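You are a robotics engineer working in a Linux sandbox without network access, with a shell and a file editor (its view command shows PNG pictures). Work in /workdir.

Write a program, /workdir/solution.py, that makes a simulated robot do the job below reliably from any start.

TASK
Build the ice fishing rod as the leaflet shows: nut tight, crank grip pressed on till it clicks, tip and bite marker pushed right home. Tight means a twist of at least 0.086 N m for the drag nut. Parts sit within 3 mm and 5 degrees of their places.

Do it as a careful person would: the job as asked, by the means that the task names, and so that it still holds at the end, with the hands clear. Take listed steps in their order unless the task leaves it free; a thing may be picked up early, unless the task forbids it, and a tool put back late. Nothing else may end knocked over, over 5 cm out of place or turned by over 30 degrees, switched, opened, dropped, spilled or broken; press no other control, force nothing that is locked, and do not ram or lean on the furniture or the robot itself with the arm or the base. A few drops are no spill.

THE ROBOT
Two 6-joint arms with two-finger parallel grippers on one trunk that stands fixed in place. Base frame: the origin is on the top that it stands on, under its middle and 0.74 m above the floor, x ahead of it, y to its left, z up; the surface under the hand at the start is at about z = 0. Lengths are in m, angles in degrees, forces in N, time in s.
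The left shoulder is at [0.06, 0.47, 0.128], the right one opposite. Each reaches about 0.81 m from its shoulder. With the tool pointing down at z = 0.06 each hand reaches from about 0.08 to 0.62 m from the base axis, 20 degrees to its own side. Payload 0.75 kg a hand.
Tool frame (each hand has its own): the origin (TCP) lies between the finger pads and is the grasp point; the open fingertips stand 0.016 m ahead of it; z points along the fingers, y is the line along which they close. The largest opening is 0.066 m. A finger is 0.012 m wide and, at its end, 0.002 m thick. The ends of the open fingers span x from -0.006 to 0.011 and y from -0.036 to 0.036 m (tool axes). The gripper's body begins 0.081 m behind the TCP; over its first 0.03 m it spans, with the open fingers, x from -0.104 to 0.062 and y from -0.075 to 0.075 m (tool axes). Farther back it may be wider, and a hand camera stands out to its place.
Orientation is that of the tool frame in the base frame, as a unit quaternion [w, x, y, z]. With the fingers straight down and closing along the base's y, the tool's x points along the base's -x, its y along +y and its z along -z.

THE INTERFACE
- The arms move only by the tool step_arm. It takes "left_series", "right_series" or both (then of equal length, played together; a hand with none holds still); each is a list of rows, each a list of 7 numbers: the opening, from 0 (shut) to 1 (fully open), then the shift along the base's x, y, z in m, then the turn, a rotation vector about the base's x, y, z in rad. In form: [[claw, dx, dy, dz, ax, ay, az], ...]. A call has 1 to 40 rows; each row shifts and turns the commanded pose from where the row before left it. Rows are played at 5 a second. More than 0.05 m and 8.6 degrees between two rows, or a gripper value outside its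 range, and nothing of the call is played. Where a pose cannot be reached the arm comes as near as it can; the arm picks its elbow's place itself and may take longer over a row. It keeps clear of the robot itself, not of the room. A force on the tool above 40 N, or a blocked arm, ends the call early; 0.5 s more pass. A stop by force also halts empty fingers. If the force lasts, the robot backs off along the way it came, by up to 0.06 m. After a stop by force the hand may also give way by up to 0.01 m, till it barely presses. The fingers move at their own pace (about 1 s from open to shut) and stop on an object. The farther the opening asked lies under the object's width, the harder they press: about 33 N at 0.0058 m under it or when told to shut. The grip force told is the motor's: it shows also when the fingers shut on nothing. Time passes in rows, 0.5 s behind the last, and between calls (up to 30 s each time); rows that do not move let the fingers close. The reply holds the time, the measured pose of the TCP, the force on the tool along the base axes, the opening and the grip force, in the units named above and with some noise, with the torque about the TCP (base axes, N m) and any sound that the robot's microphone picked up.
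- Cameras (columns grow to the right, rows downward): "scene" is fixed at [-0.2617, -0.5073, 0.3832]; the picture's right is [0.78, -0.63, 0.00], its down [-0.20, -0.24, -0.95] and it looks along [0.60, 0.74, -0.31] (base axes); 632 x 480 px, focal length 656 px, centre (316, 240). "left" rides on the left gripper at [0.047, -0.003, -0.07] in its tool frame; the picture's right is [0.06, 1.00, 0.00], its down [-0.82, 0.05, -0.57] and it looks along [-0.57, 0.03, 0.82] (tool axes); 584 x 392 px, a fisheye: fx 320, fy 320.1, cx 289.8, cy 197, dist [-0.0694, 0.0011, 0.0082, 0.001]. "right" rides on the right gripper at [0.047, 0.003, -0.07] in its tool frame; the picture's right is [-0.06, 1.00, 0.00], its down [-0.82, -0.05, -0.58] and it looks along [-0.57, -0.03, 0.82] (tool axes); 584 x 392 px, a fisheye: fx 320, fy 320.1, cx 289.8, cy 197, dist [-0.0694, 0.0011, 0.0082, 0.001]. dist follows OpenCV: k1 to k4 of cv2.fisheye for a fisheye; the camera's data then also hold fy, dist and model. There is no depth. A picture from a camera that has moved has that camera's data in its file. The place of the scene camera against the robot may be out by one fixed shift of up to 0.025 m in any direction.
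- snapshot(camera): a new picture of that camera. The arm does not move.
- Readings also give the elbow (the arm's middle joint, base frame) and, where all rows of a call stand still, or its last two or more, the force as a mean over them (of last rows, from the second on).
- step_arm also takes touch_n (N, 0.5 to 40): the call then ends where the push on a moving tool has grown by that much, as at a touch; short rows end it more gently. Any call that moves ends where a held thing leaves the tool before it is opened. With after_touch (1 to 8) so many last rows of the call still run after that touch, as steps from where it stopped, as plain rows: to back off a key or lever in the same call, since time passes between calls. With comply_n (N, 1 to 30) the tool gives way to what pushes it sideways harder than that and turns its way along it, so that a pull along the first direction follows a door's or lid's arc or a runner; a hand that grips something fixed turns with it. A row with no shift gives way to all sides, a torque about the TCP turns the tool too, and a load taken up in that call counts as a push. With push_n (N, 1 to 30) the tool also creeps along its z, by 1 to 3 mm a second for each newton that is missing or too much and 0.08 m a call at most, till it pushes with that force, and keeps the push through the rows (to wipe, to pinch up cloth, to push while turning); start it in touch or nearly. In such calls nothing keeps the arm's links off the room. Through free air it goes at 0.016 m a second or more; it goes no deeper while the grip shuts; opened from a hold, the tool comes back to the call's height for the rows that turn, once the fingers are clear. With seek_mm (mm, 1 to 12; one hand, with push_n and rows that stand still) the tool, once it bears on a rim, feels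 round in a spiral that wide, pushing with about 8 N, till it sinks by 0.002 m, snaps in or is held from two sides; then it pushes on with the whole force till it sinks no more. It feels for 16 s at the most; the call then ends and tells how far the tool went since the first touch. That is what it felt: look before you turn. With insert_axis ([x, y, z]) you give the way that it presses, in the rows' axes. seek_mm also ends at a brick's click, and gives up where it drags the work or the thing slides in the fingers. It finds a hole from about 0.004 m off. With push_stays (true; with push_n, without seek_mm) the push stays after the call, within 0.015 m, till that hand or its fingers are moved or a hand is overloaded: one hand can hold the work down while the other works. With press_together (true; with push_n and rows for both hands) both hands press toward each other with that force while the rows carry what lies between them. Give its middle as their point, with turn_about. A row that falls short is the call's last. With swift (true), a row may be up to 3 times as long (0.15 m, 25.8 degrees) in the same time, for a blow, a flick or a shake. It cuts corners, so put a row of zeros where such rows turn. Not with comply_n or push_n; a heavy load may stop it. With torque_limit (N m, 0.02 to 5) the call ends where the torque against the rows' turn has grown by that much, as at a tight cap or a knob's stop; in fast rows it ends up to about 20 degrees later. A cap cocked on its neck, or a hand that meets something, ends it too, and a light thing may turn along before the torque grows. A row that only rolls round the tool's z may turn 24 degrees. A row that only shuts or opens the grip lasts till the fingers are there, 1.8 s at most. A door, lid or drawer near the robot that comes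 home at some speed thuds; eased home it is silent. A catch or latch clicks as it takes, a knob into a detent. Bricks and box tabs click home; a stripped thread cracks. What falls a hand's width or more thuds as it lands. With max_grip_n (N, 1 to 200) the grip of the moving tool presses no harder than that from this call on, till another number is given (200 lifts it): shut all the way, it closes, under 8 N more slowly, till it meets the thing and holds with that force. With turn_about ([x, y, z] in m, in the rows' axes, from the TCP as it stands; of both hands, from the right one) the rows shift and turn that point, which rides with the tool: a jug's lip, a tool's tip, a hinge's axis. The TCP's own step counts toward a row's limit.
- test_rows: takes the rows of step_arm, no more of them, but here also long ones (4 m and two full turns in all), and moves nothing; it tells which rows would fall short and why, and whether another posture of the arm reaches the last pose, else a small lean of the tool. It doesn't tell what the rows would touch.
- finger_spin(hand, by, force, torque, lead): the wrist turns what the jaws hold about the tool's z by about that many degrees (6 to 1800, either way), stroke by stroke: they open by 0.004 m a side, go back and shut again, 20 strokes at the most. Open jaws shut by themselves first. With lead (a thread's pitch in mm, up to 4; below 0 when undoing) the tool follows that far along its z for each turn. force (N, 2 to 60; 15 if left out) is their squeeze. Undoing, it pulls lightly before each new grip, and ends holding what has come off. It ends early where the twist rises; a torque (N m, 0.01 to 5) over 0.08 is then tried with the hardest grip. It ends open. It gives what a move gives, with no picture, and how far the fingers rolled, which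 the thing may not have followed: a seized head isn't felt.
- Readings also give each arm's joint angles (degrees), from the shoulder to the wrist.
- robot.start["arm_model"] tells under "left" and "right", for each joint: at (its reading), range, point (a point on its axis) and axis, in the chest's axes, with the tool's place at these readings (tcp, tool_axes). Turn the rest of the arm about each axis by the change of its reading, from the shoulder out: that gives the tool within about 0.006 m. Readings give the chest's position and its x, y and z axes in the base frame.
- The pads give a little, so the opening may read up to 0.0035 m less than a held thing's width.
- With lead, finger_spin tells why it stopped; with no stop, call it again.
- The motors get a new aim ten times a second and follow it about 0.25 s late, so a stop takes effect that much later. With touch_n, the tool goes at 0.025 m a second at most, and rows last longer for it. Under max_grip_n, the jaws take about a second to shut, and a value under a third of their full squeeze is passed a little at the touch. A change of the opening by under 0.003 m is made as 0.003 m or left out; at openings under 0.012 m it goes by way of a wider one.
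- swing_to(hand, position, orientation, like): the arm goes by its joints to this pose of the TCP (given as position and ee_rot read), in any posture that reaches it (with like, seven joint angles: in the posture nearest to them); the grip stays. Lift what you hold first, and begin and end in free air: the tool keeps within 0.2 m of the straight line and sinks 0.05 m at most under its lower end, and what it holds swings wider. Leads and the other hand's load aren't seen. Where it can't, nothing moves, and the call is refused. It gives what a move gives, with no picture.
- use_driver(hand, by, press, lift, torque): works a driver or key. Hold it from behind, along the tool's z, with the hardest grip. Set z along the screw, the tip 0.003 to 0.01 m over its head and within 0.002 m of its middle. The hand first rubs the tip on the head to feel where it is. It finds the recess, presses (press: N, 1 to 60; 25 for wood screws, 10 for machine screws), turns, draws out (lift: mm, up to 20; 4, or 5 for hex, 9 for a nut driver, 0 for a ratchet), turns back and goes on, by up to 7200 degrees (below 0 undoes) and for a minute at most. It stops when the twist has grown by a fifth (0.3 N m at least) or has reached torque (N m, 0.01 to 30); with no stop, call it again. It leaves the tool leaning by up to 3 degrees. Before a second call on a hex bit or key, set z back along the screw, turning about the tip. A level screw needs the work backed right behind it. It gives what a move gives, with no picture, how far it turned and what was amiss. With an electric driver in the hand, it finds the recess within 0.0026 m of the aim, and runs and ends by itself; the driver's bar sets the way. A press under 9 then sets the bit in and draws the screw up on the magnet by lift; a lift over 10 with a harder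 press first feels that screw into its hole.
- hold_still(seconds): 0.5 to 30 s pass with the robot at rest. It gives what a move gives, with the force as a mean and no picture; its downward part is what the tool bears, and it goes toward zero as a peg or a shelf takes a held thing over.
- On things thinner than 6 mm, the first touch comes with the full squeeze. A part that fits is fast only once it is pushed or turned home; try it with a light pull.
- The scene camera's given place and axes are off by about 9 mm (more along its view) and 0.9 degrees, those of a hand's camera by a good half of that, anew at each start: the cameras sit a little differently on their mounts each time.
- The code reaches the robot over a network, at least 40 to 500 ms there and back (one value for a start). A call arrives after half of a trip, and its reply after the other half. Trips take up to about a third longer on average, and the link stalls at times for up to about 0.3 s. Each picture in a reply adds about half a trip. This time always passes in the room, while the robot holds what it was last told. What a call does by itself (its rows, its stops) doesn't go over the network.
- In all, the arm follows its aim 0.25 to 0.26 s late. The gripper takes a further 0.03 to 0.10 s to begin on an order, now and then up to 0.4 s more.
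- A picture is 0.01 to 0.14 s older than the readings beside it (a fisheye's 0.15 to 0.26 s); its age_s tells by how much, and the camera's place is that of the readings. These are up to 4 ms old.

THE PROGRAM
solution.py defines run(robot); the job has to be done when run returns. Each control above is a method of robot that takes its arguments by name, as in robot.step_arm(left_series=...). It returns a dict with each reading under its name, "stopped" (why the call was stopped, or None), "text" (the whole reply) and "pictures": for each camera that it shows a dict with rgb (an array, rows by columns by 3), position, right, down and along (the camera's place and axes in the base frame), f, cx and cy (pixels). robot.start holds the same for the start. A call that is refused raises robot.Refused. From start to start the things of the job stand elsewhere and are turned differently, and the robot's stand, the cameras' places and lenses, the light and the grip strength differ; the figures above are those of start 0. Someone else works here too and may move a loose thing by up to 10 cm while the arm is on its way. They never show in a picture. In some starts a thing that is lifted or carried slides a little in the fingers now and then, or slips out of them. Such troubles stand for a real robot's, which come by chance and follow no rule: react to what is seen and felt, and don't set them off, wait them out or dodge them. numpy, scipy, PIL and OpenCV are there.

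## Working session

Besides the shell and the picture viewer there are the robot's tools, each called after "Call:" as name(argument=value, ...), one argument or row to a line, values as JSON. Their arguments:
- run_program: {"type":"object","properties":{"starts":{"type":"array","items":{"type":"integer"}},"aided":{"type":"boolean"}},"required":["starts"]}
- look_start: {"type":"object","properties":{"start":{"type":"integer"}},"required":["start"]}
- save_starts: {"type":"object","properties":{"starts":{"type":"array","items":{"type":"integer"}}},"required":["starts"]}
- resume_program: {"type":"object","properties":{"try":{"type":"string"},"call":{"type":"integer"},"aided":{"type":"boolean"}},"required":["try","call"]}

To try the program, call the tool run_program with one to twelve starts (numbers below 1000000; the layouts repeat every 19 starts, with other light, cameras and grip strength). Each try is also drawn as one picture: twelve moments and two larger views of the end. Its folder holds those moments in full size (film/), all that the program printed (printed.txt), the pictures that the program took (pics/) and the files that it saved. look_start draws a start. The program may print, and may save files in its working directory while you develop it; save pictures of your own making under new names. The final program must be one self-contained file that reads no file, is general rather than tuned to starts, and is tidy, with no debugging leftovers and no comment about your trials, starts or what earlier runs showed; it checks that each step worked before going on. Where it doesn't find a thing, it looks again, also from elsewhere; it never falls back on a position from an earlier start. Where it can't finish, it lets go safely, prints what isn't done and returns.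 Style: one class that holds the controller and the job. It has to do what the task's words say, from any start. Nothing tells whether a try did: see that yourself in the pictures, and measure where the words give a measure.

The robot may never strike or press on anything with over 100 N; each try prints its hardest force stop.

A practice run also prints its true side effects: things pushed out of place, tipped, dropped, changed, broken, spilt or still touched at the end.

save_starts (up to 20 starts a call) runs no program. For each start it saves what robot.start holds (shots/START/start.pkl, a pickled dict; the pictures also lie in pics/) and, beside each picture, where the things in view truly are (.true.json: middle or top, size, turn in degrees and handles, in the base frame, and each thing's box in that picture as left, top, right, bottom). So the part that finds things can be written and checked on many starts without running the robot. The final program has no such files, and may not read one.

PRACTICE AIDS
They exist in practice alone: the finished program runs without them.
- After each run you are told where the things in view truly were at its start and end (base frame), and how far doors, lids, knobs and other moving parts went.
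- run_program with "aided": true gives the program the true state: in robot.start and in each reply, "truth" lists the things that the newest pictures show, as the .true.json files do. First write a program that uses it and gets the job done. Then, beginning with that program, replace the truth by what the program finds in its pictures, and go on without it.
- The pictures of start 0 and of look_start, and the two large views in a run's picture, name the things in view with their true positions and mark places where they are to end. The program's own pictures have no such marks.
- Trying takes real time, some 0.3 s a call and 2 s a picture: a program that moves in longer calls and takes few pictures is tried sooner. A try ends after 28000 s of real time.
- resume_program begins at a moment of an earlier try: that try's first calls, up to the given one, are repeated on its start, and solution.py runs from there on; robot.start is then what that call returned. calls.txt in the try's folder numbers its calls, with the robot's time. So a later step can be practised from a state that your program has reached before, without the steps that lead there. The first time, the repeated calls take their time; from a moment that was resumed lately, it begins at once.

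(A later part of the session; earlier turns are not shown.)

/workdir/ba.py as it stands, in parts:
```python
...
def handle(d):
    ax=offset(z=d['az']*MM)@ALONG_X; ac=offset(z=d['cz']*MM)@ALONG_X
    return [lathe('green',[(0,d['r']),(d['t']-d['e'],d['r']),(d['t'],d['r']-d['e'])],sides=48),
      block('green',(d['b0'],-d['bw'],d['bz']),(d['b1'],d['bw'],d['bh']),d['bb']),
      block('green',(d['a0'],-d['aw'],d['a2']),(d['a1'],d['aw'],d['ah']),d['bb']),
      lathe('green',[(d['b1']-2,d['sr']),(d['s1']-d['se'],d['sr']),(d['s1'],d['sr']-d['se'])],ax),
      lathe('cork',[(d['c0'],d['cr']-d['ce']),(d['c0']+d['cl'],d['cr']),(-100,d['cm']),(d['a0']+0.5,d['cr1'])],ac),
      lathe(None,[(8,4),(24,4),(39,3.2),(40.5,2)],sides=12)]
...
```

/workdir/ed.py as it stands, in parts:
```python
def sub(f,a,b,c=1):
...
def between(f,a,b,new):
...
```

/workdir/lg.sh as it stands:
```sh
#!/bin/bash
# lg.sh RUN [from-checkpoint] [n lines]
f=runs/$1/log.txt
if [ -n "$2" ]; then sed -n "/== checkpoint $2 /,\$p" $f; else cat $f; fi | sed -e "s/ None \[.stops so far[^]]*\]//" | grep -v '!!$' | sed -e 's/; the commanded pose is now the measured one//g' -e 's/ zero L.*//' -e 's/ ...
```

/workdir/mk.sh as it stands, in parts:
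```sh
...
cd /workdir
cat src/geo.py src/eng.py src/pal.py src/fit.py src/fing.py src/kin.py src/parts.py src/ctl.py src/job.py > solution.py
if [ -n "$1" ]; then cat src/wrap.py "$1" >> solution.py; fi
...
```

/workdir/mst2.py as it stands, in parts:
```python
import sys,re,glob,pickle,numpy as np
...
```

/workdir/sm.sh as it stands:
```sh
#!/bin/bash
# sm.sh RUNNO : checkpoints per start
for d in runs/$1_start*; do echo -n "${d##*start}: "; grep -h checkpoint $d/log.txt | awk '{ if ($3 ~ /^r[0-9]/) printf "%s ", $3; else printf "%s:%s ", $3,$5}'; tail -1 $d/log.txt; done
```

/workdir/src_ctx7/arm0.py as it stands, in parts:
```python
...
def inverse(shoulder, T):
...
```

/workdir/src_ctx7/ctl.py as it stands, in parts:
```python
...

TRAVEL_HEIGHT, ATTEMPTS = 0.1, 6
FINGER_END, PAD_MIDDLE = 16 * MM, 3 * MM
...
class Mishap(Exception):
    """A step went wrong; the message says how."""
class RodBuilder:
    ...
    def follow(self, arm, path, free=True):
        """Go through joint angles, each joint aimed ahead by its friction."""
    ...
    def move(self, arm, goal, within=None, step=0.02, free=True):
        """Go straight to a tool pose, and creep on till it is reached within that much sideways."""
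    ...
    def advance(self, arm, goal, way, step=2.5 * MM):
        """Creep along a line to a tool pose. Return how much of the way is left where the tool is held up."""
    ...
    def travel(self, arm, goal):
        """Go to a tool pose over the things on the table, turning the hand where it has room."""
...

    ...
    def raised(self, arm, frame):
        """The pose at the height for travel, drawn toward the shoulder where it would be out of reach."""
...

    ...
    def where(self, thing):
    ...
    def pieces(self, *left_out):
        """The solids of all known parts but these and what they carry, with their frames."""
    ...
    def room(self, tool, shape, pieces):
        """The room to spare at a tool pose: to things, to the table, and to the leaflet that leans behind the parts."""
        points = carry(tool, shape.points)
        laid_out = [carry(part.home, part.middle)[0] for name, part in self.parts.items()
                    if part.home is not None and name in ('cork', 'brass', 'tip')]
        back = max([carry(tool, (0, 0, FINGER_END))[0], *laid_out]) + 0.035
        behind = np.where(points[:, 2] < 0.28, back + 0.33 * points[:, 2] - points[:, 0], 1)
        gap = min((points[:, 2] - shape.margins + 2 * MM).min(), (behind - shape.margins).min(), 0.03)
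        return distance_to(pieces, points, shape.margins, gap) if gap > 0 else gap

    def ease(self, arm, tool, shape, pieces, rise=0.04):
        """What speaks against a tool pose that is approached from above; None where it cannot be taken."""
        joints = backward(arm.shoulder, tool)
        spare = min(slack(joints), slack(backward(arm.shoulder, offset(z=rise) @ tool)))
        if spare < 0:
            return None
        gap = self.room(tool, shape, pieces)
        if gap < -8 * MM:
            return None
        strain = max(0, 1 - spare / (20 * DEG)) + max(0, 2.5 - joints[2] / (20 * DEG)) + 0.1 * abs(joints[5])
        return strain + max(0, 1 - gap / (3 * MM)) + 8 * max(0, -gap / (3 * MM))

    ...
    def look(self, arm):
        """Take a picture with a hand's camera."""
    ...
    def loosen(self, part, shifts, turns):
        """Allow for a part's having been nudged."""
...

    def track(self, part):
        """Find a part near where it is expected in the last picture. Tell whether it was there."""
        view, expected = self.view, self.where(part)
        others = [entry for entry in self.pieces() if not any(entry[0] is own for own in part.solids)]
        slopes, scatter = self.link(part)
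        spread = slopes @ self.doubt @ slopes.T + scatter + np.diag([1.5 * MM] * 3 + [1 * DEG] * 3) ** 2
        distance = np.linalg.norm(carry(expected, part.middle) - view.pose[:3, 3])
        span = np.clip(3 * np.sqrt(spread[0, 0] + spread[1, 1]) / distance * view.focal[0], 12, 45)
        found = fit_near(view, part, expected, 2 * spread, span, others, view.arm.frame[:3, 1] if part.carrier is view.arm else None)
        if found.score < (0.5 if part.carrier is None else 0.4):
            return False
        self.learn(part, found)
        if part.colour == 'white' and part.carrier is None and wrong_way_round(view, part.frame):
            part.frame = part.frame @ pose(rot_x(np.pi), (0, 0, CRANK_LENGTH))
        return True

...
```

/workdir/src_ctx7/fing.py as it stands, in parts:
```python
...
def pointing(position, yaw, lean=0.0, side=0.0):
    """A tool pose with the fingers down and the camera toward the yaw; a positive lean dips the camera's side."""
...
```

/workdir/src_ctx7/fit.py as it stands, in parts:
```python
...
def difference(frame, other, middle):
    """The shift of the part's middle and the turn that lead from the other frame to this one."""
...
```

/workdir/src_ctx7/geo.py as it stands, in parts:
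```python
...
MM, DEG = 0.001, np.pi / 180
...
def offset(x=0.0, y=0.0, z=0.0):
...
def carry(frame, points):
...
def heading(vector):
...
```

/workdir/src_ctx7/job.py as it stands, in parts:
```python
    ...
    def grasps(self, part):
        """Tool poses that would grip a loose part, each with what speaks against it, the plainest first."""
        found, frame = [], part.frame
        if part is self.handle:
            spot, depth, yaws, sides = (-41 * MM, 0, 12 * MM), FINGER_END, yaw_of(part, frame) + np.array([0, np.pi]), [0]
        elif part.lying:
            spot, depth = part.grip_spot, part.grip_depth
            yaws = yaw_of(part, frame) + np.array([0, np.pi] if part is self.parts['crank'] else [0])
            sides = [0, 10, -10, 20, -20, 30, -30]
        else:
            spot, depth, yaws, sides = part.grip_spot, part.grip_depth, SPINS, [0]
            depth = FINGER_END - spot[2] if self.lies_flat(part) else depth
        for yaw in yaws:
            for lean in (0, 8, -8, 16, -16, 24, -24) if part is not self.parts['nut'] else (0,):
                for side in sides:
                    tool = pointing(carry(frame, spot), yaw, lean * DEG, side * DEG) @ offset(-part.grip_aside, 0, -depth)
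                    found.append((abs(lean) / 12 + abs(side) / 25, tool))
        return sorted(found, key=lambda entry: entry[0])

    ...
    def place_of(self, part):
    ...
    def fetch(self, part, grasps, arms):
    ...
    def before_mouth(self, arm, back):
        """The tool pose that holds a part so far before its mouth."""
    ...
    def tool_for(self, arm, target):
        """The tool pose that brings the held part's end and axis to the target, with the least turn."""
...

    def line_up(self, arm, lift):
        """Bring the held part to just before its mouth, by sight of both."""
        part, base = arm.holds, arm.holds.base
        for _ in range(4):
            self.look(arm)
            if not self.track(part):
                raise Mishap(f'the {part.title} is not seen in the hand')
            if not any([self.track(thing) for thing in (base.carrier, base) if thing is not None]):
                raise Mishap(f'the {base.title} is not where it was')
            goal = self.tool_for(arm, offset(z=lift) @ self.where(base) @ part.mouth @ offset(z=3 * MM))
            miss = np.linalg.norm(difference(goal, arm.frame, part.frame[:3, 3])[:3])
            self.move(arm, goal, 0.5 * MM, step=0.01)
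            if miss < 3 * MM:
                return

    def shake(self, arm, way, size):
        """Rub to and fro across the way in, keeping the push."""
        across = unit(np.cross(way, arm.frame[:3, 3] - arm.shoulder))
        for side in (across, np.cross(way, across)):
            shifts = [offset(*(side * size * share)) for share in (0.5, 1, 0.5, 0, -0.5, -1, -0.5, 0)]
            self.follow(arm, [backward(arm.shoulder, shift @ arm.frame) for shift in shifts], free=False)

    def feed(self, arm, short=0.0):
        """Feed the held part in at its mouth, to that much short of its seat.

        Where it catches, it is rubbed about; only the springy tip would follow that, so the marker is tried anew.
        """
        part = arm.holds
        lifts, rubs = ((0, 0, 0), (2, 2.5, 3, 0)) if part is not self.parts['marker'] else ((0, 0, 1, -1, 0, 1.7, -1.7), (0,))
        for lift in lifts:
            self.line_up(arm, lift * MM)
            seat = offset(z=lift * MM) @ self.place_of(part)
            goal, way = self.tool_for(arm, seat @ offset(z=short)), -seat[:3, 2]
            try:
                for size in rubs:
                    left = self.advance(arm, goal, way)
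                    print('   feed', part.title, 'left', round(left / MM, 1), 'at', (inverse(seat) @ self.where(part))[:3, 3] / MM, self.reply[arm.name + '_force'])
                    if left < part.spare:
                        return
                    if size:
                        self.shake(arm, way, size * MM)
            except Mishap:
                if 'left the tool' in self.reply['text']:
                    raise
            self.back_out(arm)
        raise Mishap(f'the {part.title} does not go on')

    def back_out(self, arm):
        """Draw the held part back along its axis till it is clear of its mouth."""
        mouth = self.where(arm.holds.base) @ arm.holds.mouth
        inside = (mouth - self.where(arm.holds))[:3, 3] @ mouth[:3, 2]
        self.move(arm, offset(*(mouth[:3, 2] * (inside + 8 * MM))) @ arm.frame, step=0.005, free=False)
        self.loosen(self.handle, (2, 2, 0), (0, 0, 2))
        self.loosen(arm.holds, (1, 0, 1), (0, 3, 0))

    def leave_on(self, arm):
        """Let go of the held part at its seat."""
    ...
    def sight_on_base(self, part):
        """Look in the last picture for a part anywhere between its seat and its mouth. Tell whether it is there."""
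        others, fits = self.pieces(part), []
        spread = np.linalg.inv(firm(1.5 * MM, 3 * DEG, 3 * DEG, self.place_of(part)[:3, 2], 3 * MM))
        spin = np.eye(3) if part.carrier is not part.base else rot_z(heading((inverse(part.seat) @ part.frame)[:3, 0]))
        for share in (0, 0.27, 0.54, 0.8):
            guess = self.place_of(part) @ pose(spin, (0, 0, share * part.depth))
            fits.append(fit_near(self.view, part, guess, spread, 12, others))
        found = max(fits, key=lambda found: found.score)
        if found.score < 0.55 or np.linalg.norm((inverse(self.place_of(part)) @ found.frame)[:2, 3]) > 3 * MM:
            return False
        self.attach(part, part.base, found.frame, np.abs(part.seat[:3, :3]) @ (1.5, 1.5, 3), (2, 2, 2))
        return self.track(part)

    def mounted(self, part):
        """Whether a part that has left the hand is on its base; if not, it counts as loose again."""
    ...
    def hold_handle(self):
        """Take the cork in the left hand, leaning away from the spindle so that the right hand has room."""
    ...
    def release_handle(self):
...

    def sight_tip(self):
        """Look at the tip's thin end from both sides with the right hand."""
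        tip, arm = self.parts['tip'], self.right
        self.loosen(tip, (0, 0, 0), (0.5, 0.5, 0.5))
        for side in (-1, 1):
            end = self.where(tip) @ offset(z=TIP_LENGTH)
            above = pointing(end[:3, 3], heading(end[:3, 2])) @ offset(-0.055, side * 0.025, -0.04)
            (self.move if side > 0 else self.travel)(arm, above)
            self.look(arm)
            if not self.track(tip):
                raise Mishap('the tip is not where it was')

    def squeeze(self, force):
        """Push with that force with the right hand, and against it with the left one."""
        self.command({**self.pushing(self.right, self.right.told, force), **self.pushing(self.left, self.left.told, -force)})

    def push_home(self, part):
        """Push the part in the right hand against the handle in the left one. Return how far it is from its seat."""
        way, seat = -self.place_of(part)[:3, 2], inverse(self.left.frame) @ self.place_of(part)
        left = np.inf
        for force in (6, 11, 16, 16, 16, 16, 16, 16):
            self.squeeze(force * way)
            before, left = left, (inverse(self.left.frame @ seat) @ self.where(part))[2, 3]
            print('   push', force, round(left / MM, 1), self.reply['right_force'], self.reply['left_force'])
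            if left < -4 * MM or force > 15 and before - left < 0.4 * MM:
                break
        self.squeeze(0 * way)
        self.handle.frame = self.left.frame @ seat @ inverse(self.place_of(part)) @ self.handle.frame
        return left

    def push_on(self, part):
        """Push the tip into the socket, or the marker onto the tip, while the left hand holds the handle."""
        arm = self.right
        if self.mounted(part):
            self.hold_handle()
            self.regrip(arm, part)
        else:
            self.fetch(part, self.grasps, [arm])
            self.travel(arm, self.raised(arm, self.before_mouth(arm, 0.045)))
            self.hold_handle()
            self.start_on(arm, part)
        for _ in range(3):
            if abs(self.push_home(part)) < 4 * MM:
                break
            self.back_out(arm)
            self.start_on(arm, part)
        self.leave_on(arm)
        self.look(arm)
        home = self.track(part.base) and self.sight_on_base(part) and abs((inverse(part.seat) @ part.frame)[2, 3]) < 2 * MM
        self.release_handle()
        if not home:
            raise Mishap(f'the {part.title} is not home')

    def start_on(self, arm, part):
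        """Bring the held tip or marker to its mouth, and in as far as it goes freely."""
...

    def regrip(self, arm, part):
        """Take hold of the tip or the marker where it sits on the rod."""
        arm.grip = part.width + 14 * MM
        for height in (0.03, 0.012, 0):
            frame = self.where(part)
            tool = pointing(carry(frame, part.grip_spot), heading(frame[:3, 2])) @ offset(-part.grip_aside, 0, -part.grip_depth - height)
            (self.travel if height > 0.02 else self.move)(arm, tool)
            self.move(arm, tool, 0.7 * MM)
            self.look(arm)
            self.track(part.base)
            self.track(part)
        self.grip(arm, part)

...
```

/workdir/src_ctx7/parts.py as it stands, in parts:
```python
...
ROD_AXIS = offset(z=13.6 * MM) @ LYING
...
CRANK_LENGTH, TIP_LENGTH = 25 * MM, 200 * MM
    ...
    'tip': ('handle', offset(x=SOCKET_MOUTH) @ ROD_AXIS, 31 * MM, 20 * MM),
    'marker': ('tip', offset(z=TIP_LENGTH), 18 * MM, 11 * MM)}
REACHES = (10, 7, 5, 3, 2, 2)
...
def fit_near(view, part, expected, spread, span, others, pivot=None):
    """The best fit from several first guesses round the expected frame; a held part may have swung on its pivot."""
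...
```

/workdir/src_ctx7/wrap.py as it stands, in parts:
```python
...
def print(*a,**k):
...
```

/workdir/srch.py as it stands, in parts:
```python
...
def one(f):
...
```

```bash
cd /workdir && cat ed.py && cat > t1.py <<'EOF'
from ed import *
C,J,P='src/ctl.py','src/job.py','src/parts.py'
sub(C,"shape.margins, gap) if gap > 0 else gap","shape.margins, gap) if gap > TOO_TIGHT else gap")
sub(C,"        if gap < -8 * MM:\n","        if gap <= TOO_TIGHT:\n")
sub(C,"TRAVEL_HEIGHT, ATTEMPTS = 0.1, 6","TRAVEL_HEIGHT, TOO_TIGHT, ATTEMPTS = 0.1, -8 * MM, 6")
sub(C,'''    def track(self, part):
''','''    def hiders(self, part, frame):
        """The solids of other parts that stand high enough to hide a part at that frame."""
        foot = carry(frame, part.skin)[:, 2].min()
        return [(piece, place) for piece, place in self.pieces()
                if not any(piece is own for own in part.solids) and carry(place, piece.points)[:, 2].max() > foot + 2 * MM]

    def track(self, part):
''')
sub(C,'''        others = [entry for entry in self.pieces() if not any(entry[0] is own for own in part.solids)]
''','''        others = self.hiders(part, expected)
''')
sub(J,"others, fits = self.pieces(part), []","others, fits = self.hiders(part, self.place_of(part)), []")
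sub(J,'''            fits.append(fit_near(self.view, part, guess, spread, 12, others))
        found = max(fits, key=lambda found: found.score)
        if found.score < 0.55 or np.linalg.norm((inverse(self.place_of(part)) @ found.frame)[:2, 3]) > 3 * MM:
            return False
''','''            found = fit_near(self.view, part, guess, spread, 12, others)
            *aside, out = (inverse(self.place_of(part)) @ found.frame)[:3, 3]
            if found.score > 0.55 and np.hypot(*aside) < 4 * MM and out > -5 * MM:
                fits.append(found)
        if not fits:
            return False
        found = max(fits, key=lambda found: found.score)
''')
sub(J,"found.append((abs(lean) / 12 + abs(side) / 25, tool))","found.append((abs(lean) / 12 + abs(side) / 25 + part.lying * abs(yaw - yaws[0]) / 4, tool))")
between(J,"    def line_up(self, arm, lift):","    def shake(",'''    def mouth_of(self, part, lift):
        """The frame of a part's mouth. The thin tip's height is taken from the table, on which the rod lies level."""
        mouth = self.where(part.base) @ part.mouth
        return offset(z=ROD_AXIS[2, 3] + lift - mouth[2, 3]) @ mouth if part.base.lying else mouth

    def line_up(self, arm, lift):
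        """Bring the held part to just before its mouth, by sight of both."""
        part, base = arm.holds, arm.holds.base
        for _ in range(4):
            self.look(arm)
            if not self.track(part):
                raise Mishap(f'the {part.title} is not seen in the hand')
            if not any([self.track(thing) for thing in (base.carrier, base) if thing is not None]):
                raise Mishap(f'the {base.title} is not where it was')
            goal = self.tool_for(arm, self.mouth_of(part, lift) @ offset(z=3 * MM))
            miss = np.linalg.norm(difference(goal, arm.frame, part.frame[:3, 3])[:3])
            self.move(arm, goal, 0.5 * MM, step=0.01)
            if miss < 3 * MM:
                return

''')
between(J,"    def feed(self","    def back_out(",'''    def enter(self, arm, short, lift):
        """Try to bring the held part to that much short of its seat. Tell whether it has gone in.

        Where it catches it is rubbed about, but not on the springy tip, which would only follow.
        """
        part = arm.holds
        self.line_up(arm, lift)
        mouth = self.mouth_of(part, lift)
        goal, way = self.tool_for(arm, mouth @ offset(z=short - part.depth)), -mouth[:3, 2]
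        try:
            for size in (0,) if part.base.lying else (0, 2 * MM, 2.5 * MM, 3 * MM):
                if size:
                    self.shake(arm, way, size)
                left = self.advance(arm, goal, way)
                print('   feed', part.title, 'left', round(left / MM, 1), 'at', (inverse(mouth) @ self.where(part))[:3, 3] / MM, self.reply[arm.name + '_force'])
                if left < part.spare:
                    return True
        except Mishap:
            if 'left the tool' in self.reply['text']:
                raise
        return False

    def feed(self, arm, short=0.0, finish=lambda part: True):
        """Feed the held part in at its mouth and finish the joint; where that fails, draw it back and try again."""
        part = arm.holds
        for lift in (0, -1.5, 1.5, 0, -3, 3) if part.base.lying else (0, 0, 0):
            if self.enter(arm, short, lift * MM) and finish(part):
                return
            self.back_out(arm)
        raise Mishap(f'the {part.title} does not go on')

''')
between(J,"    def sight_tip(self):","    def squeeze(",'''    def sight_tip(self, arm):
        """Look at the tip's thin end from above."""
        tip = self.parts['tip']
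        end = self.where(tip) @ offset(z=TIP_LENGTH)
        self.travel(arm, pointing(end[:3, 3], heading(end[:3, 2])) @ offset(-0.03, 0.025, -0.04))
        self.look(arm)
        self.loosen(tip, (0, 0, 0), (0.5, 0.5, 0.5))
        if not self.track(tip):
            raise Mishap('the tip is not where it was')

''')
between(J,"    def push_home(self","    def regrip(",'''    def push_home(self, part):
        """Push the part in the right hand against the handle in the left one. Tell whether it stopped at its seat."""
        way, seat = -self.place_of(part)[:3, 2], self.place_of(part)[:3, 3] - self.left.frame[:3, 3]
        left, start = np.inf, self.left.frame
        for force in (6, 11, 16, 16, 16, 16, 16, 16):
            self.squeeze(force * way)
            before, left = left, (self.left.frame[:3, 3] + seat - self.where(part)[:3, 3]) @ way
            print('   push', force, round(left / MM, 1), self.reply['right_force'], self.reply['left_force'])
            if left < -6 * MM or force > 15 and before - left < 0.4 * MM:
                break
        self.squeeze(0 * way)
        self.handle.frame = offset(*(self.left.frame - start)[:2, 3]) @ self.handle.frame
        return -6 * MM < left < 3 * MM

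    def push_on(self, part):
        """Push the tip into the socket, or the marker onto the tip, while the left hand holds the handle."""
        arm, home = self.right, False
        if self.mounted(part):
            self.hold_handle()
            self.regrip(arm, part)
            home = self.push_home(part)
            if not home:
                self.back_out(arm)
        else:
            self.fetch(part, self.grasps, [arm])
            self.travel(arm, self.raised(arm, self.before_mouth(arm, 0.045)))
            self.hold_handle()
        if not home:
            if part.base.lying:
                self.sight_tip(arm)
            self.travel(arm, self.before_mouth(arm, 0.013))
            self.feed(arm, finish=self.push_home)
        self.leave_on(arm)
        self.release_handle()
        if not self.mounted(part) or (inverse(part.seat) @ part.frame)[2, 3] > 2.5 * MM:
            raise Mishap(f'the {part.title} is not home')

''')
sub(P,"offset(z=TIP_LENGTH), 18 * MM, 11 * MM)","offset(z=TIP_LENGTH), 18 * MM, 13.5 * MM)")
EOF
python t1.py && ./mk.sh exp/all.py && sed -n 1,75p src/eng.py
```

```text
def sub(f,a,b,c=1):
    s=open(f).read(); assert s.count(a)>=1,(f,a); open(f,'w').write(s.replace(a,b) if c==0 else s.replace(a,b,c))
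def between(f,a,b,new):
    s=open(f).read(); i=s.index(a); j=s.index(b,i+1) if b else len(s); open(f,'w').write(s[:i]+new+s[j:])
1860 solution.py


# ---------------------------------------------------------------- shapes

def solid(colour, points):
    """A convex piece: its corners, its faces' planes, and its edges with the faces that meet there."""
    points = np.asarray(points, float)
    hull = ConvexHull(points)
    _, first, face = np.unique(hull.equations.round(5) + 0.0, axis=0, return_index=True, return_inverse=True)
    face = face.ravel()
    own, corner = np.divmod(np.arange(3 * len(face)), 3)
    other = hull.neighbors[own, corner]
    keep = (own < other) & (face[own] != face[other])
    edges = np.c_[hull.simplices[own, (corner + 1) % 3], hull.simplices[own, (corner + 2) % 3]]
    middle = (points.min(0) + points.max(0)) / 2
    return Record(colour=colour, points=points, planes=hull.equations[first], edges=edges[keep],
                  faces=np.c_[face[own], face[other]][keep], middle=middle,
                  radius=np.linalg.norm(points - middle, axis=1).max())


def lathe(colour, profile, frame=np.eye(4), sides=36):
    """A round piece about the frame's z, from (height, radius) pairs in mm."""
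    angles = np.arange(sides) * 2 * np.pi / sides
    points = [(r * np.cos(a), r * np.sin(a), z) for z, r in profile for a in angles]
    return solid(colour, carry(frame, np.array(points) * MM))


def block(colour, low, high, bevel=0.0):
    """A box between two corners in mm, with bevelled edges."""
    middle, half = np.add(low, high) / 2, np.subtract(high, low) / 2
    signs = np.array([(x, y, z) for x in (-1, 1) for y in (-1, 1) for z in (-1, 1)])
    return solid(colour, np.vstack([middle + signs * (half - bevel * (1 - e)) for e in np.eye(3)]) * MM)


def skin(solids, spacing=0.012):
    """Points along the edges of solids, about that far apart."""
    points = []
    for piece in solids:
        dense = np.vstack([np.linspace(*ends, int(np.linalg.norm(ends[1] - ends[0]) / spacing) + 2)
                           for ends in piece.points[piece.edges]])
        points.append(dense[np.unique((2 * dense / spacing).round(), axis=0, return_index=True)[1]])
    return np.vstack(points)


def distance_to(pieces, points, margins=0.0, limit=0.04):
    """The least distance from points to the (solid, frame) pieces beyond each point's margin, up to a limit."""
    margins = np.broadcast_to(margins, len(points))
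    for piece, frame in pieces:
        near = np.linalg.norm(points - carry(frame, piece.middle), axis=1) < piece.radius + limit + margins
        if near.any():
            beyond = carry(inverse(frame), points[near]) @ piece.planes[:, :3].T + piece.planes[:, 3]
            limit = min(limit, (beyond.max(1) - margins[near]).min())
    return limit


# ---------------------------------------------------------------- cameras

def bent(view, angle):
    k, square = view.dist, angle * angle
    return angle * (1 + square * (k[0] + square * (k[1] + square * (k[2] + square * k[3]))))


def to_pixels(view, points):
    local = (points - view.pose[:3, 3]) @ view.pose[:3, :3]
    aside = np.hypot(local[..., 0], local[..., 1]) + 1e-12
    angle = np.minimum(np.arctan2(aside, local[..., 2]), 1.6)
    return view.centre + view.focal * (bent(view, angle) / aside)[..., None] * local[..., :2]


def to_rays(view, pixels):
    flat = (np.asarray(pixels, float) - view.centre) / view.focal
    table = np.linspace(0, 1.6, 800)
    angle = np.interp(np.linalg.norm(flat, axis=-1), bent(view, table), table)[..., None]
    return np.concatenate([unit(flat) * np.sin(angle), np.cos(angle)], -1) @ view.pose[:3, :3].T
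```

Call:
run_program(
  starts=[32,34,35,37,19,20,21,22,23,24],
  aided=true,
)

```text
start 32: the program ran to its end; ended at 825 s after 602 calls; force stops 0; side effects: none; picture: runs/033_start32/film.png
truly, at the start (base frame, m): rod handle middle [0.137, -0.197, 0.02], turned 168.0 degrees; cork washer middle [0.322, 0.074, 0.02], turned -120.0 degrees; red line spool middle [0.333, -0.186, 0.012], turned 124.0 degrees; brass washer middle [0.294, 0.027, 0.019], turned -120.0 degrees; yellow rod tip middle [0.457, -0.16, 0.02], turned -93.0 degrees; bite marker middle [0.414, -0.147, 0.02], turned -93.0 degrees; drag nut middle [0.441, 0.135, 0.007], turned -59.0 degrees; crank grip middle [0.299, 0.279, 0.006], turned -84.0 degrees; parts board middle [0.33, 0.087, 0.012], turned -120.0 degrees; tip rest middle [0.436, -0.144, 0.011], turned -93.0 degrees; leaflet middle [0.628, -0.123, 0.133], turned -92.0 degrees
truly, at the end (base frame, m): rod handle middle [0.202, 0.025, 0.02], turned -87.0 degrees; red line spool middle [0.203, -0.008, 0.023], turned -120.0 degrees; brass washer middle [0.203, -0.008, 0.026], turned 17.0 degrees; yellow rod tip middle [0.212, -0.161, 0.013], turned -87.0 degrees; bite marker middle [0.219, -0.272, 0.011], turned -87.0 degrees; drag nut middle [0.204, -0.008, 0.034], turned -51.0 degrees; crank grip middle [0.192, -0.028, 0.038], turned 113.0 degrees; tip rest middle [0.436, -0.144, 0.011], turned -93.0 degrees; woolly hat middle [0.621, 0.448, 0.093], turned -75.0 degrees; parts board middle [0.33, 0.087, 0.012], turned -120.0 degrees
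trouble: the brass washer is not seen on the spindle
The rod is built.

start 34: the program ran to its end; ended at 997 s after 639 calls; force stops 0; side effects: none; picture: runs/033_start34/film.png
truly, at the start (base frame, m): rod handle middle [0.16, 0.128, 0.02], turned 101.0 degrees; cork washer middle [0.393, 0.293, 0.02], turned -94.0 degrees; red line spool middle [0.305, 0.159, 0.012], turned 83.0 degrees; brass washer middle [0.389, 0.238, 0.019], turned -94.0 degrees; yellow rod tip middle [0.485, -0.102, 0.02], turned -90.0 degrees; bite marker middle [0.441, -0.091, 0.02], turned -90.0 degrees; drag nut middle [0.435, 0.092, 0.007], turned -150.0 degrees; crank grip middle [0.346, 0.361, 0.006], turned 4.0 degrees; parts board middle [0.394, 0.308, 0.012], turned -94.0 degrees; tip rest middle [0.463, -0.087, 0.011], turned -90.0 degrees; leaflet middle [0.643, 0.05, 0.133], turned -91.0 degrees; woolly hat middle [0.621, 0.548, 0.093], turned -75.0 degrees
truly, at the end (base frame, m): rod handle middle [0.221, 0.032, 0.02], turned -90.0 degrees; red line spool middle [0.22, -0.001, 0.023], turned 154.0 degrees; brass washer middle [0.22, -0.001, 0.026], turned -113.0 degrees; yellow rod tip middle [0.219, -0.155, 0.013], turned -91.0 degrees; bite marker middle [0.218, -0.266, 0.011], turned -90.0 degrees; drag nut middle [0.22, -0.001, 0.034], turned -164.0 degrees; crank grip middle [0.199, 0.009, 0.038], turned -67.0 degrees; parts board middle [0.393, 0.308, 0.012], turned -94.0 degrees
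The rod is built.

start 35: the program ran to its end; ended at 822 s after 605 calls; force stops 0; side effects: none; picture: runs/033_start35/film.png
truly, at the start (base frame, m): rod handle middle [0.159, 0.166, 0.02], turned 148.0 degrees; cork washer middle [0.359, 0.161, 0.02], turned -84.0 degrees; red line spool middle [0.209, -0.248, 0.012], turned -168.0 degrees; brass washer middle [0.365, 0.106, 0.019], turned -84.0 degrees; yellow rod tip middle [0.381, -0.134, 0.02], turned -74.0 degrees; bite marker middle [0.335, -0.136, 0.02], turned -74.0 degrees; drag nut middle [0.461, 0.173, 0.007], turned -75.0 degrees; crank grip middle [0.42, 0.31, 0.006], turned 81.0 degrees; tip rest middle [0.356, -0.126, 0.011], turned -74.0 degrees; leaflet middle [0.561, -0.073, 0.133], turned -89.0 degrees; parts board middle [0.357, 0.176, 0.012], turned -84.0 degrees
truly, at the end (base frame, m): rod handle middle [0.228, 0.039, 0.02], turned -90.0 degrees; red line spool middle [0.228, 0.007, 0.023], turned -86.0 degrees; brass washer middle [0.228, 0.007, 0.026], turned 27.0 degrees; yellow rod tip middle [0.228, -0.147, 0.013], turned -90.0 degrees; bite marker middle [0.228, -0.258, 0.011], turned -90.0 degrees; drag nut middle [0.228, 0.006, 0.034], turned -145.0 degrees; crank grip middle [0.23, -0.016, 0.038], turned -97.0 degrees; parts board middle [0.357, 0.176, 0.012], turned -84.0 degrees; woolly hat middle [0.57, 0.498, 0.093], turned -75.0 degrees; tip rest middle [0.355, -0.126, 0.011], turned -74.0 degrees; ice fishing lure middle [0.58, -0.55, 0.006], turned -88.0 degrees; ice fishing lure middle [0.62, -0.47, 0.006], turned -101.0 degrees
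trouble: stopped in row 15 (left hand): the held thing left the tool; the commanded pose is now the
The rod is built.

start 37: the program ran to its end; ended at 934 s after 650 calls; force stops 0; side effects: none; picture: runs/033_start37/film.png
truly, at the start (base frame, m): rod handle middle [0.201, 0.13, 0.02], turned 10.0 degrees; cork washer middle [0.368, 0.29, 0.02], turned -100.0 degrees; red line spool middle [0.2, -0.135, 0.012], turned -71.0 degrees; brass washer middle [0.359, 0.236, 0.019], turned -100.0 degrees; yellow rod tip middle [0.455, 0.027, 0.02], turned -71.0 degrees; bite marker middle [0.41, 0.024, 0.02], turned -71.0 degrees; drag nut middle [0.454, 0.287, 0.007], turned -26.0 degrees; crank grip middle [0.493, 0.392, 0.006], turned -29.0 degrees; tip rest middle [0.429, 0.034, 0.011], turned -71.0 degrees; parts board middle [0.371, 0.305, 0.012], turned -100.0 degrees; leaflet middle [0.628, 0.072, 0.133], turned -85.0 degrees; woolly hat middle [0.621, 0.598, 0.093], turned -75.0 degrees
truly, at the end (base frame, m): rod handle middle [0.232, 0.036, 0.02], turned -88.0 degrees; red line spool middle [0.232, 0.003, 0.023], turned 120.0 degrees; brass washer middle [0.233, 0.004, 0.026], turned 44.0 degrees; yellow rod tip middle [0.238, -0.15, 0.013], turned -88.0 degrees; bite marker middle [0.241, -0.261, 0.011], turned -88.0 degrees; drag nut middle [0.233, 0.003, 0.034], turned -68.0 degrees; crank grip middle [0.221, 0.023, 0.038], turned 151.0 degrees; parts board middle [0.371, 0.304, 0.012], turned -100.0 degrees
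trouble: the crank grip has not clicked
The rod is built.

start 19: the program ran to its end; ended at 691 s after 529 calls; force stops 0; side effects: none; picture: runs/033_start19/film.png
truly, at the start (base frame, m): rod handle middle [0.166, 0.079, 0.02], turned -108.0 degrees; cork washer middle [0.364, 0.205, 0.02], turned -79.0 degrees; red line spool middle [0.203, -0.164, 0.012], turned 157.0 degrees; brass washer middle [0.375, 0.151, 0.019], turned -79.0 degrees; yellow rod tip middle [0.371, -0.058, 0.02], turned -123.0 degrees; bite marker middle [0.339, -0.025, 0.02], turned -123.0 degrees; drag nut middle [0.229, 0.296, 0.007], turned -95.0 degrees; crank grip middle [0.335, 0.43, 0.006], turned 140.0 degrees; tip rest middle [0.36, -0.033, 0.011], turned -123.0 degrees; parts board middle [0.362, 0.22, 0.012], turned -79.0 degrees; leaflet middle [0.567, 0.046, 0.133], turned -88.0 degrees; woolly hat middle [0.57, 0.598, 0.093], turned -75.0 degrees
truly, at the end (base frame, m): rod handle middle [0.227, 0.038, 0.02], turned -91.0 degrees; red line spool middle [0.227, 0.005, 0.023], turned -135.0 degrees; brass washer middle [0.225, 0.005, 0.026], turned -63.0 degrees; yellow rod tip middle [0.224, -0.148, 0.013], turned -91.0 degrees; bite marker middle [0.223, -0.259, 0.011], turned -91.0 degrees; drag nut middle [0.226, 0.005, 0.034], turned 80.0 degrees; crank grip middle [0.211, -0.011, 0.038], turned -105.0 degrees; parts board middle [0.361, 0.22, 0.012], turned -79.0 degrees; ice fishing lure middle [0.58, -0.45, 0.006], turned -88.0 degrees; ice fishing lure middle [0.62, -0.37, 0.006], turned -101.0 degrees
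The rod is built.

start 20: the program ran to its end; ended at 760 s after 579 calls; force stops 0; side effects: none; picture: runs/033_start20/film.png
truly, at the start (base frame, m): rod handle middle [0.242, 0.128, 0.02], turned -72.0 degrees; cork washer middle [0.39, 0.199, 0.02], turned -85.0 degrees; red line spool middle [0.203, -0.101, 0.012], turned -161.0 degrees; brass washer middle [0.395, 0.144, 0.019], turned -85.0 degrees; yellow rod tip middle [0.364, -0.132, 0.02], turned -90.0 degrees; bite marker middle [0.32, -0.122, 0.02], turned -90.0 degrees; drag nut middle [0.285, 0.288, 0.007], turned 32.0 degrees; crank grip middle [0.165, 0.342, 0.006], turned 77.0 degrees; tip rest middle [0.342, -0.117, 0.011], turned -90.0 degrees; parts board middle [0.389, 0.214, 0.012], turned -85.0 degrees; leaflet middle [0.549, 0.165, 0.133], turned -88.0 degrees; woolly hat middle [0.57, 0.548, 0.093], turned -75.0 degrees
truly, at the end (base frame, m): rod handle middle [0.229, 0.064, 0.02], turned -90.0 degrees; red line spool middle [0.229, 0.032, 0.023], turned 118.0 degrees; brass washer middle [0.229, 0.032, 0.026], turned -131.0 degrees; yellow rod tip middle [0.229, -0.122, 0.013], turned -90.0 degrees; bite marker middle [0.229, -0.233, 0.011], turned -90.0 degrees; drag nut middle [0.229, 0.031, 0.034], turned -180.0 degrees; crank grip middle [0.218, 0.052, 0.038], turned 159.0 degrees; parts board middle [0.389, 0.214, 0.012], turned -85.0 degrees; woolly hat middle [0.57, 0.548, 0.093], turned -75.0 degrees; tip rest middle [0.344, -0.117, 0.011], turned -90.0 degrees; ice fishing lure middle [0.58, -0.5, 0.006], turned -88.0 degrees; leaflet middle [0.549, 0.165, 0.133], turned -88.0 degrees; ice fishing lure middle [0.62, -0.42, 0.006],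 turned -101.0 degrees
The rod is built.

start 21: the program ran to its end; ended at 859 s after 628 calls; force stops 0; side effects: none; picture: runs/033_start21/film.png
truly, at the start (base frame, m): rod handle middle [0.177, 0.248, 0.02], turned -58.0 degrees; cork washer middle [0.359, 0.381, 0.02], turned -91.0 degrees; red line spool middle [0.127, 0.008, 0.012], turned 159.0 degrees; brass washer middle [0.358, 0.326, 0.019], turned -91.0 degrees; yellow rod tip middle [0.338, -0.002, 0.02], turned -70.0 degrees; bite marker middle [0.293, -0.007, 0.02], turned -70.0 degrees; drag nut middle [0.388, 0.452, 0.015], turned 111.0 degrees; crank grip middle [0.311, 0.487, 0.006], turned 168.0 degrees; ice fishing lure middle [0.58, -0.4, 0.006], turned -88.0 degrees; parts board middle [0.359, 0.396, 0.012], turned -91.0 degrees; ice fishing lure middle [0.62, -0.32, 0.006], turned -101.0 degrees; woolly hat middle [0.57, 0.648, 0.093], turned -75.0 degrees; leaflet middle [0.558, 0.168, 0.133], turned -99.0 degrees; cloudberry jar middle [0.63, -0.72, 0.053], turned -127.0 degrees
truly, at the end (base frame, m): rod handle middle [0.204, 0.004, 0.02], turned -82.0 degrees; red line spool middle [0.209, -0.029, 0.023], turned -120.0 degrees; brass washer middle [0.209, -0.029, 0.026], turned -11.0 degrees; yellow rod tip middle [0.231, -0.18, 0.013], turned -82.0 degrees; bite marker middle [0.246, -0.29, 0.011], turned -82.0 degrees; drag nut middle [0.209, -0.029, 0.034], turned 173.0 degrees; crank grip middle [0.197, -0.048, 0.038], turned -86.0 degrees; parts board middle [0.357, 0.398, 0.012], turned -92.0 degrees; ice fishing lure middle [0.58, -0.4, 0.006], turned -88.0 degrees; leaflet middle [0.558, 0.168, 0.133], turned -99.0 degrees; ice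 fishing lure middle [0.62, -0.32, 0.006], turned -101.0 degrees
trouble: no grasp for the crank grip is within reach
The rod is built.

start 22: the program ran to its end; ended at 943 s after 764 calls; force stops 0; side effects: none; picture: runs/033_start22/film.png
truly, at the start (base frame, m): rod handle middle [0.177, 0.062, 0.02], turned -116.0 degrees; cork washer middle [0.32, 0.135, 0.02], turned -90.0 degrees; red line spool middle [0.125, -0.239, 0.012], turned -177.0 degrees; brass washer middle [0.32, 0.08, 0.019], turned -90.0 degrees; yellow rod tip middle [0.281, -0.23, 0.02], turned -126.0 degrees; bite marker middle [0.252, -0.195, 0.02], turned -126.0 degrees; drag nut middle [0.394, 0.202, 0.007], turned -44.0 degrees; crank grip middle [0.282, 0.222, 0.01], turned -165.0 degrees; parts board middle [0.32, 0.15, 0.012], turned -90.0 degrees; tip rest middle [0.272, -0.204, 0.011], turned -126.0 degrees; leaflet middle [0.518, -0.079, 0.133], turned -87.0 degrees; woolly hat middle [0.521, 0.448, 0.093], turned -75.0 degrees
truly, at the end (base frame, m): rod handle middle [0.196, 0.041, 0.02], turned -101.0 degrees; red line spool middle [0.19, 0.009, 0.023], turned -22.0 degrees; brass washer middle [0.19, 0.009, 0.026], turned 64.0 degrees; yellow rod tip middle [0.159, -0.141, 0.013], turned -101.0 degrees; bite marker middle [0.138, -0.25, 0.011], turned -101.0 degrees; drag nut middle [0.189, 0.009, 0.034], turned 53.0 degrees; crank grip middle [0.211, 0.001, 0.038], turned 156.0 degrees; woolly hat middle [0.521, 0.448, 0.093], turned -75.0 degrees; tip rest middle [0.273, -0.205, 0.011], turned -126.0 degrees; parts board middle [0.32, 0.15, 0.012], turned -90.0 degrees; ice fishing lure middle [0.53, -0.6, 0.006], turned -88.0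 degrees; ice fishing lure middle [0.57, -0.52, 0.006], turned -101.0 degrees
trouble: the brass washer is not seen on the spindle
trouble: the brass washer is not seen on the spindle
trouble: no grasp for the crank grip is within reach
The rod is built.

start 23: the program ran to its end; ended at 863 s after 581 calls; force stops 0; side effects: none; picture: runs/033_start23/film.png
truly, at the start (base frame, m): rod handle middle [0.259, 0.259, 0.02], turned -114.0 degrees; cork washer middle [0.417, 0.225, 0.02], turned -91.0 degrees; red line spool middle [0.21, -0.09, 0.012], turned -46.0 degrees; brass washer middle [0.416, 0.17, 0.019], turned -91.0 degrees; yellow rod tip middle [0.399, -0.035, 0.02], turned -107.0 degrees; bite marker middle [0.36, -0.012, 0.02], turned -107.0 degrees; drag nut middle [0.519, 0.247, 0.007], turned 121.0 degrees; crank grip middle [0.397, 0.408, 0.006], turned -156.0 degrees; tip rest middle [0.383, -0.014, 0.011], turned -107.0 degrees; parts board middle [0.418, 0.24, 0.012], turned -91.0 degrees; leaflet middle [0.602, -0.039, 0.133], turned -99.0 degrees
truly, at the end (base frame, m): rod handle middle [0.16, 0.077, 0.02], turned -91.0 degrees; red line spool middle [0.159, 0.045, 0.023], turned 161.0 degrees; brass washer middle [0.159, 0.045, 0.026], turned 45.0 degrees; yellow rod tip middle [0.157, -0.109, 0.013], turned -91.0 degrees; bite marker middle [0.155, -0.22, 0.011], turned -92.0 degrees; drag nut middle [0.16, 0.044, 0.034], turned -131.0 degrees; crank grip middle [0.138, 0.052, 0.038], turned 154.0 degrees; parts board middle [0.418, 0.24, 0.012], turned -91.0 degrees
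The rod is built.

start 24: the program ran to its end; ended at 1003 s after 782 calls; force stops 1, the hardest at 40 N; side effects: none; picture: runs/033_start24/film.png
truly, at the start (base frame, m): rod handle middle [0.173, 0.19, 0.02], turned -79.0 degrees; cork washer middle [0.356, 0.292, 0.02], turned -96.0 degrees; red line spool middle [0.184, -0.053, 0.012], turned 90.0 degrees; brass washer middle [0.35, 0.238, 0.019], turned -96.0 degrees; yellow rod tip middle [0.368, -0.066, 0.02], turned -100.0 degrees; bite marker middle [0.327, -0.047, 0.02], turned -100.0 degrees; drag nut middle [0.36, 0.337, 0.015], turned -96.0 degrees; crank grip middle [0.511, 0.334, 0.006], turned -168.0 degrees; ice fishing lure middle [0.58, -0.5, 0.006], turned -88.0 degrees; ice fishing lure middle [0.62, -0.42, 0.006], turned -101.0 degrees; parts board middle [0.357, 0.307, 0.012], turned -96.0 degrees; woolly hat middle [0.57, 0.548, 0.093], turned -75.0 degrees; leaflet middle [0.542, 0.049, 0.133], turned -83.0 degrees; cloudberry jar middle [0.63, -0.82, 0.053], turned -127.0 degrees
truly, at the end (base frame, m): rod handle middle [0.246, 0.046, 0.02], turned -88.0 degrees; red line spool middle [0.246, 0.014, 0.023], turned 159.0 degrees; brass washer middle [0.247, 0.014, 0.026], turned -76.0 degrees; yellow rod tip middle [0.252, -0.139, 0.013], turned -88.0 degrees; bite marker middle [0.257, -0.25, 0.011], turned -88.0 degrees; drag nut middle [0.247, 0.013, 0.034], turned -99.0 degrees; crank grip middle [0.225, 0.022, 0.038], turned -165.0 degrees; parts board middle [0.357, 0.308, 0.012], turned -96.0 degrees; woolly hat middle [0.57, 0.548, 0.093], turned -75.0 degrees; ice fishing lure middle [0.58, -0.5, 0.006], turned -88.0 degrees; ice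 fishing lure middle [0.62, -0.42, 0.006], turned -101.0 degrees
trouble: no grasp for the crank grip is within reach
trouble: the crank grip has not clicked
trouble: the crank grip has not clicked
The rod is built.
```

```bash
cd /workdir; ./sm.sh 033; python mst2.py 033 | head -10; ./lg.sh 033_start37 nut 90 150 | grep -A40 -m1 'feed crank' | head -44
```

```text
19: handle:30 cork:77 spool:125 brass:162 nut:299 crank:396 tip:466 marker:527 calls 529 pictures 76 t 691.0 cpu 41
20: handle:39 cork:85 spool:164 brass:206 nut:345 crank:434 tip:507 marker:577 calls 579 pictures 88 t 759.8 cpu 46
21: handle:33 cork:81 spool:129 brass:192 nut:345 r384 crank:483 tip:558 marker:626 calls 628 pictures 92 t 859.1 cpu 46
22: handle:45 cork:91 spool:141 r205 r248 brass:293 nut:464 r507 crank:614 tip:687 marker:762 calls 764 pictures 106 t 943.2 cpu 51
23: handle:38 cork:84 spool:127 brass:172 nut:330 crank:426 tip:512 marker:579 calls 581 pictures 81 t 862.4 cpu 39
24: handle:41 cork:92 spool:138 brass:226 nut:401 r445 r557 r592 crank:625 tip:704 marker:780 calls 782 pictures 103 t 1003.4 cpu 56
32: handle:41 cork:91 spool:142 r186 brass:197 nut:347 crank:465 tip:537 marker:600 calls 602 pictures 90 t 824.8 cpu 63
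34: handle:45 cork:90 spool:140 brass:239 nut:395 crank:491 tip:567 marker:637 calls 639 pictures 87 t 996.8 cpu 53
35: r34 handle:69 cork:124 spool:180 brass:225 nut:373 crank:462 tip:536 marker:603 calls 605 pictures 87 t 822.4 cpu 42
37: handle:33 cork:86 spool:135 brass:225 nut:368 r461 crank:496 tip:568 marker:648 calls 650 pictures 84 t 934.1 cpu 51
033_start19 0.6(e13.6 m13.3/14 t14) P-1.2
033_start20 -0.2(e13.8 m13.2/13 t14) P-1.7
033_start21 0.2(e9.1 m13.3/15 t14) P-1.1
033_start22 12.4(e15.4 m15.0/14 t14) P-1.4
033_start23 -0.0(e13.9 m13.7/14 t14) P-2.1
033_start24 -0.4(e13.1 m13.2/14 t13) P-1.6
033_start32 -1.2(e14.4 m13.6/15 t14) P-1.6
033_start34 -0.6(e14.0 m14.5/15 t13) P-1.0
033_start35 0.1(e12.5 m13.7/14 t13) P-1.3
033_start37 -1.4(e15.4 m14.5/15 t13) P-2.3
 feed crank grip left -0.5 at [ 0.3 -0.1 -9. ] [-0.8, -3.9, 4.0]
 [436] jaws left 18 -> 17.4 force 0.1
 [439] p63 track handle ok 0.77/0.42 s0 err [-1.2 -0.4 -0. ] yaw -0.3
 [439] p63 track crank ok 0.83/1.00 s1 err [-0.5 -0.7 -0.6] on handle [23.1 -0.2 14.9] axis [-0.2 0.1 57.3]
 [443] p64 track handle ok 0.87/0.61 s0 err [-1.6 0.1 -0. ] yaw -0.4
 [443] p64 track crank ok 0.82/1.00 s1 err [-0.8 -0.6 -0.2] on handle [23.1 -0.2 15.3] axis [-0.1 0.4 57.3]
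 [444] jaws left 0 -> 0.0 force 25.8
 press 20 [3.1, -9.2, 10.8] [ 1. -0.4 0.7] False
 press 27 [4.1, -11.8, 16.7] [ 1. -0.5 0.9] False
 press 34 [1.2, -5.9, 14.0] [ 1.1 -0.5 0.9] False
 press 41 [3.1, -8.2, 19.5] [ 1.2 -0.4 1. ] False
 press 48 [1.7, -9.8, 23.1] [ 1.4 -2.4 1.4] False
 press 55 [4.8, -14.6, 30.6] [ 1.5 -2.6 1.5] False
trouble: the crank grip has not clicked
== checkpoint r461 call 461 t 701.1
 [464] jaws left 10 -> 9.9 force 0.1
 [469] p65 track handle ok 0.87/0.66 s0 err [-1.9 0.6 -0. ] yaw -0.4
 [473] p66 track spool ok 0.95/0.85 s0 err [-0.8 -0.4 -0.1] on handle [-0.3 -0.4 11. ] axis [ 0.2 0.5 57.3] TRUE z [0.011, 0.036] tilt 0
 [473] p66 track crank ok 0.78/1.00 s1 err [-1.5 -0.3 1.8] on handle [21.2 -0.4 17.3] axis [ 3.5 0.6 57.2]
 [477] p67 track handle ok 0.90/0.58 s0 err [-1.8 0.5 -0. ] yaw -0.4
 [477] p67 track crank ok 0.80/1.00 s4 err [-2. 0.3 0.1] on handle [22. -0.2 15.7] axis [ 2. 0.5 57.3]
 [478] jaws left 0 -> 0.0 force 24.3
 press 20 [-0.1, -1.6, 9.8] [-0.2 -0.9 1.2] False
 press 27 [2.7, -7.6, 14.0] [-0. -1.2 1. ] False
 press 34 [3.4, -8.8, 18.4] [ 0. -1.1 1.2] False
 [494] step_arm !! None ['heard: snap']
 press 41 [4.7, -12.1, 24.6] [ 0.3 -0.6 2.4] True
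 TRUE crank ([0.221, 0.024, 0.038], [0.025, 0.05], 'yaw', 151.0, 'tilt', 0)
== checkpoint crank call 496 t 743.6
 [500] p68 track tip ok 0.93/0.44 s1 err [-0.2 0.4 -0. ] yaw 0.0
 [503] p69 track tip ok 0.92/0.45 s0 err [-0.3 0.4 0. ] yaw 0.0
 [508] p70 track tip ok 0.86/0.51 s0 err [-0.3 0.4 0. ] yaw -0.0
 before grip tip [ 2.9 0.2 11.5]
 [510] jaws right 0 -> 12.5 force 32.9
 [513] p71 track tip ok 0.92/0.42 s1 err [-0.9 -0.2 0.2] yaw -0.1 in hand [ 2.8 -0.1 10.9] axis [ 55.1 0.1 -15.8]
 [518] p72 track handle ok 0.94/0.71 s0 err [-1.8 0.4 -0. ] yaw -0.4
 [524] jaws left 0 -> 26.1 force 33.0
 [529] p73 track tip ok 0.84/0.42 s1 err [-2. -1.1 -0.6] yaw 0.9 in hand [ 2.6 -0.1 10.9] axis [ 55. 0.1 -15.9]
 [529] p73 track handle ok 0.86/0.72 s2 err [-2. -0.8 0. ] yaw 0.9
 [538] p74 track tip ok 0.87/0.42 s0 err [-1.4 0.6 -0.7] yaw 0.4 in hand [ 2.5 -0.1 11. ] axis [ 55. 0.1 -15.9]
 [538] p74 track handle ok 0.83/0.68 s1 err [-2.8 -1.2 0. ] yaw 0.1
```

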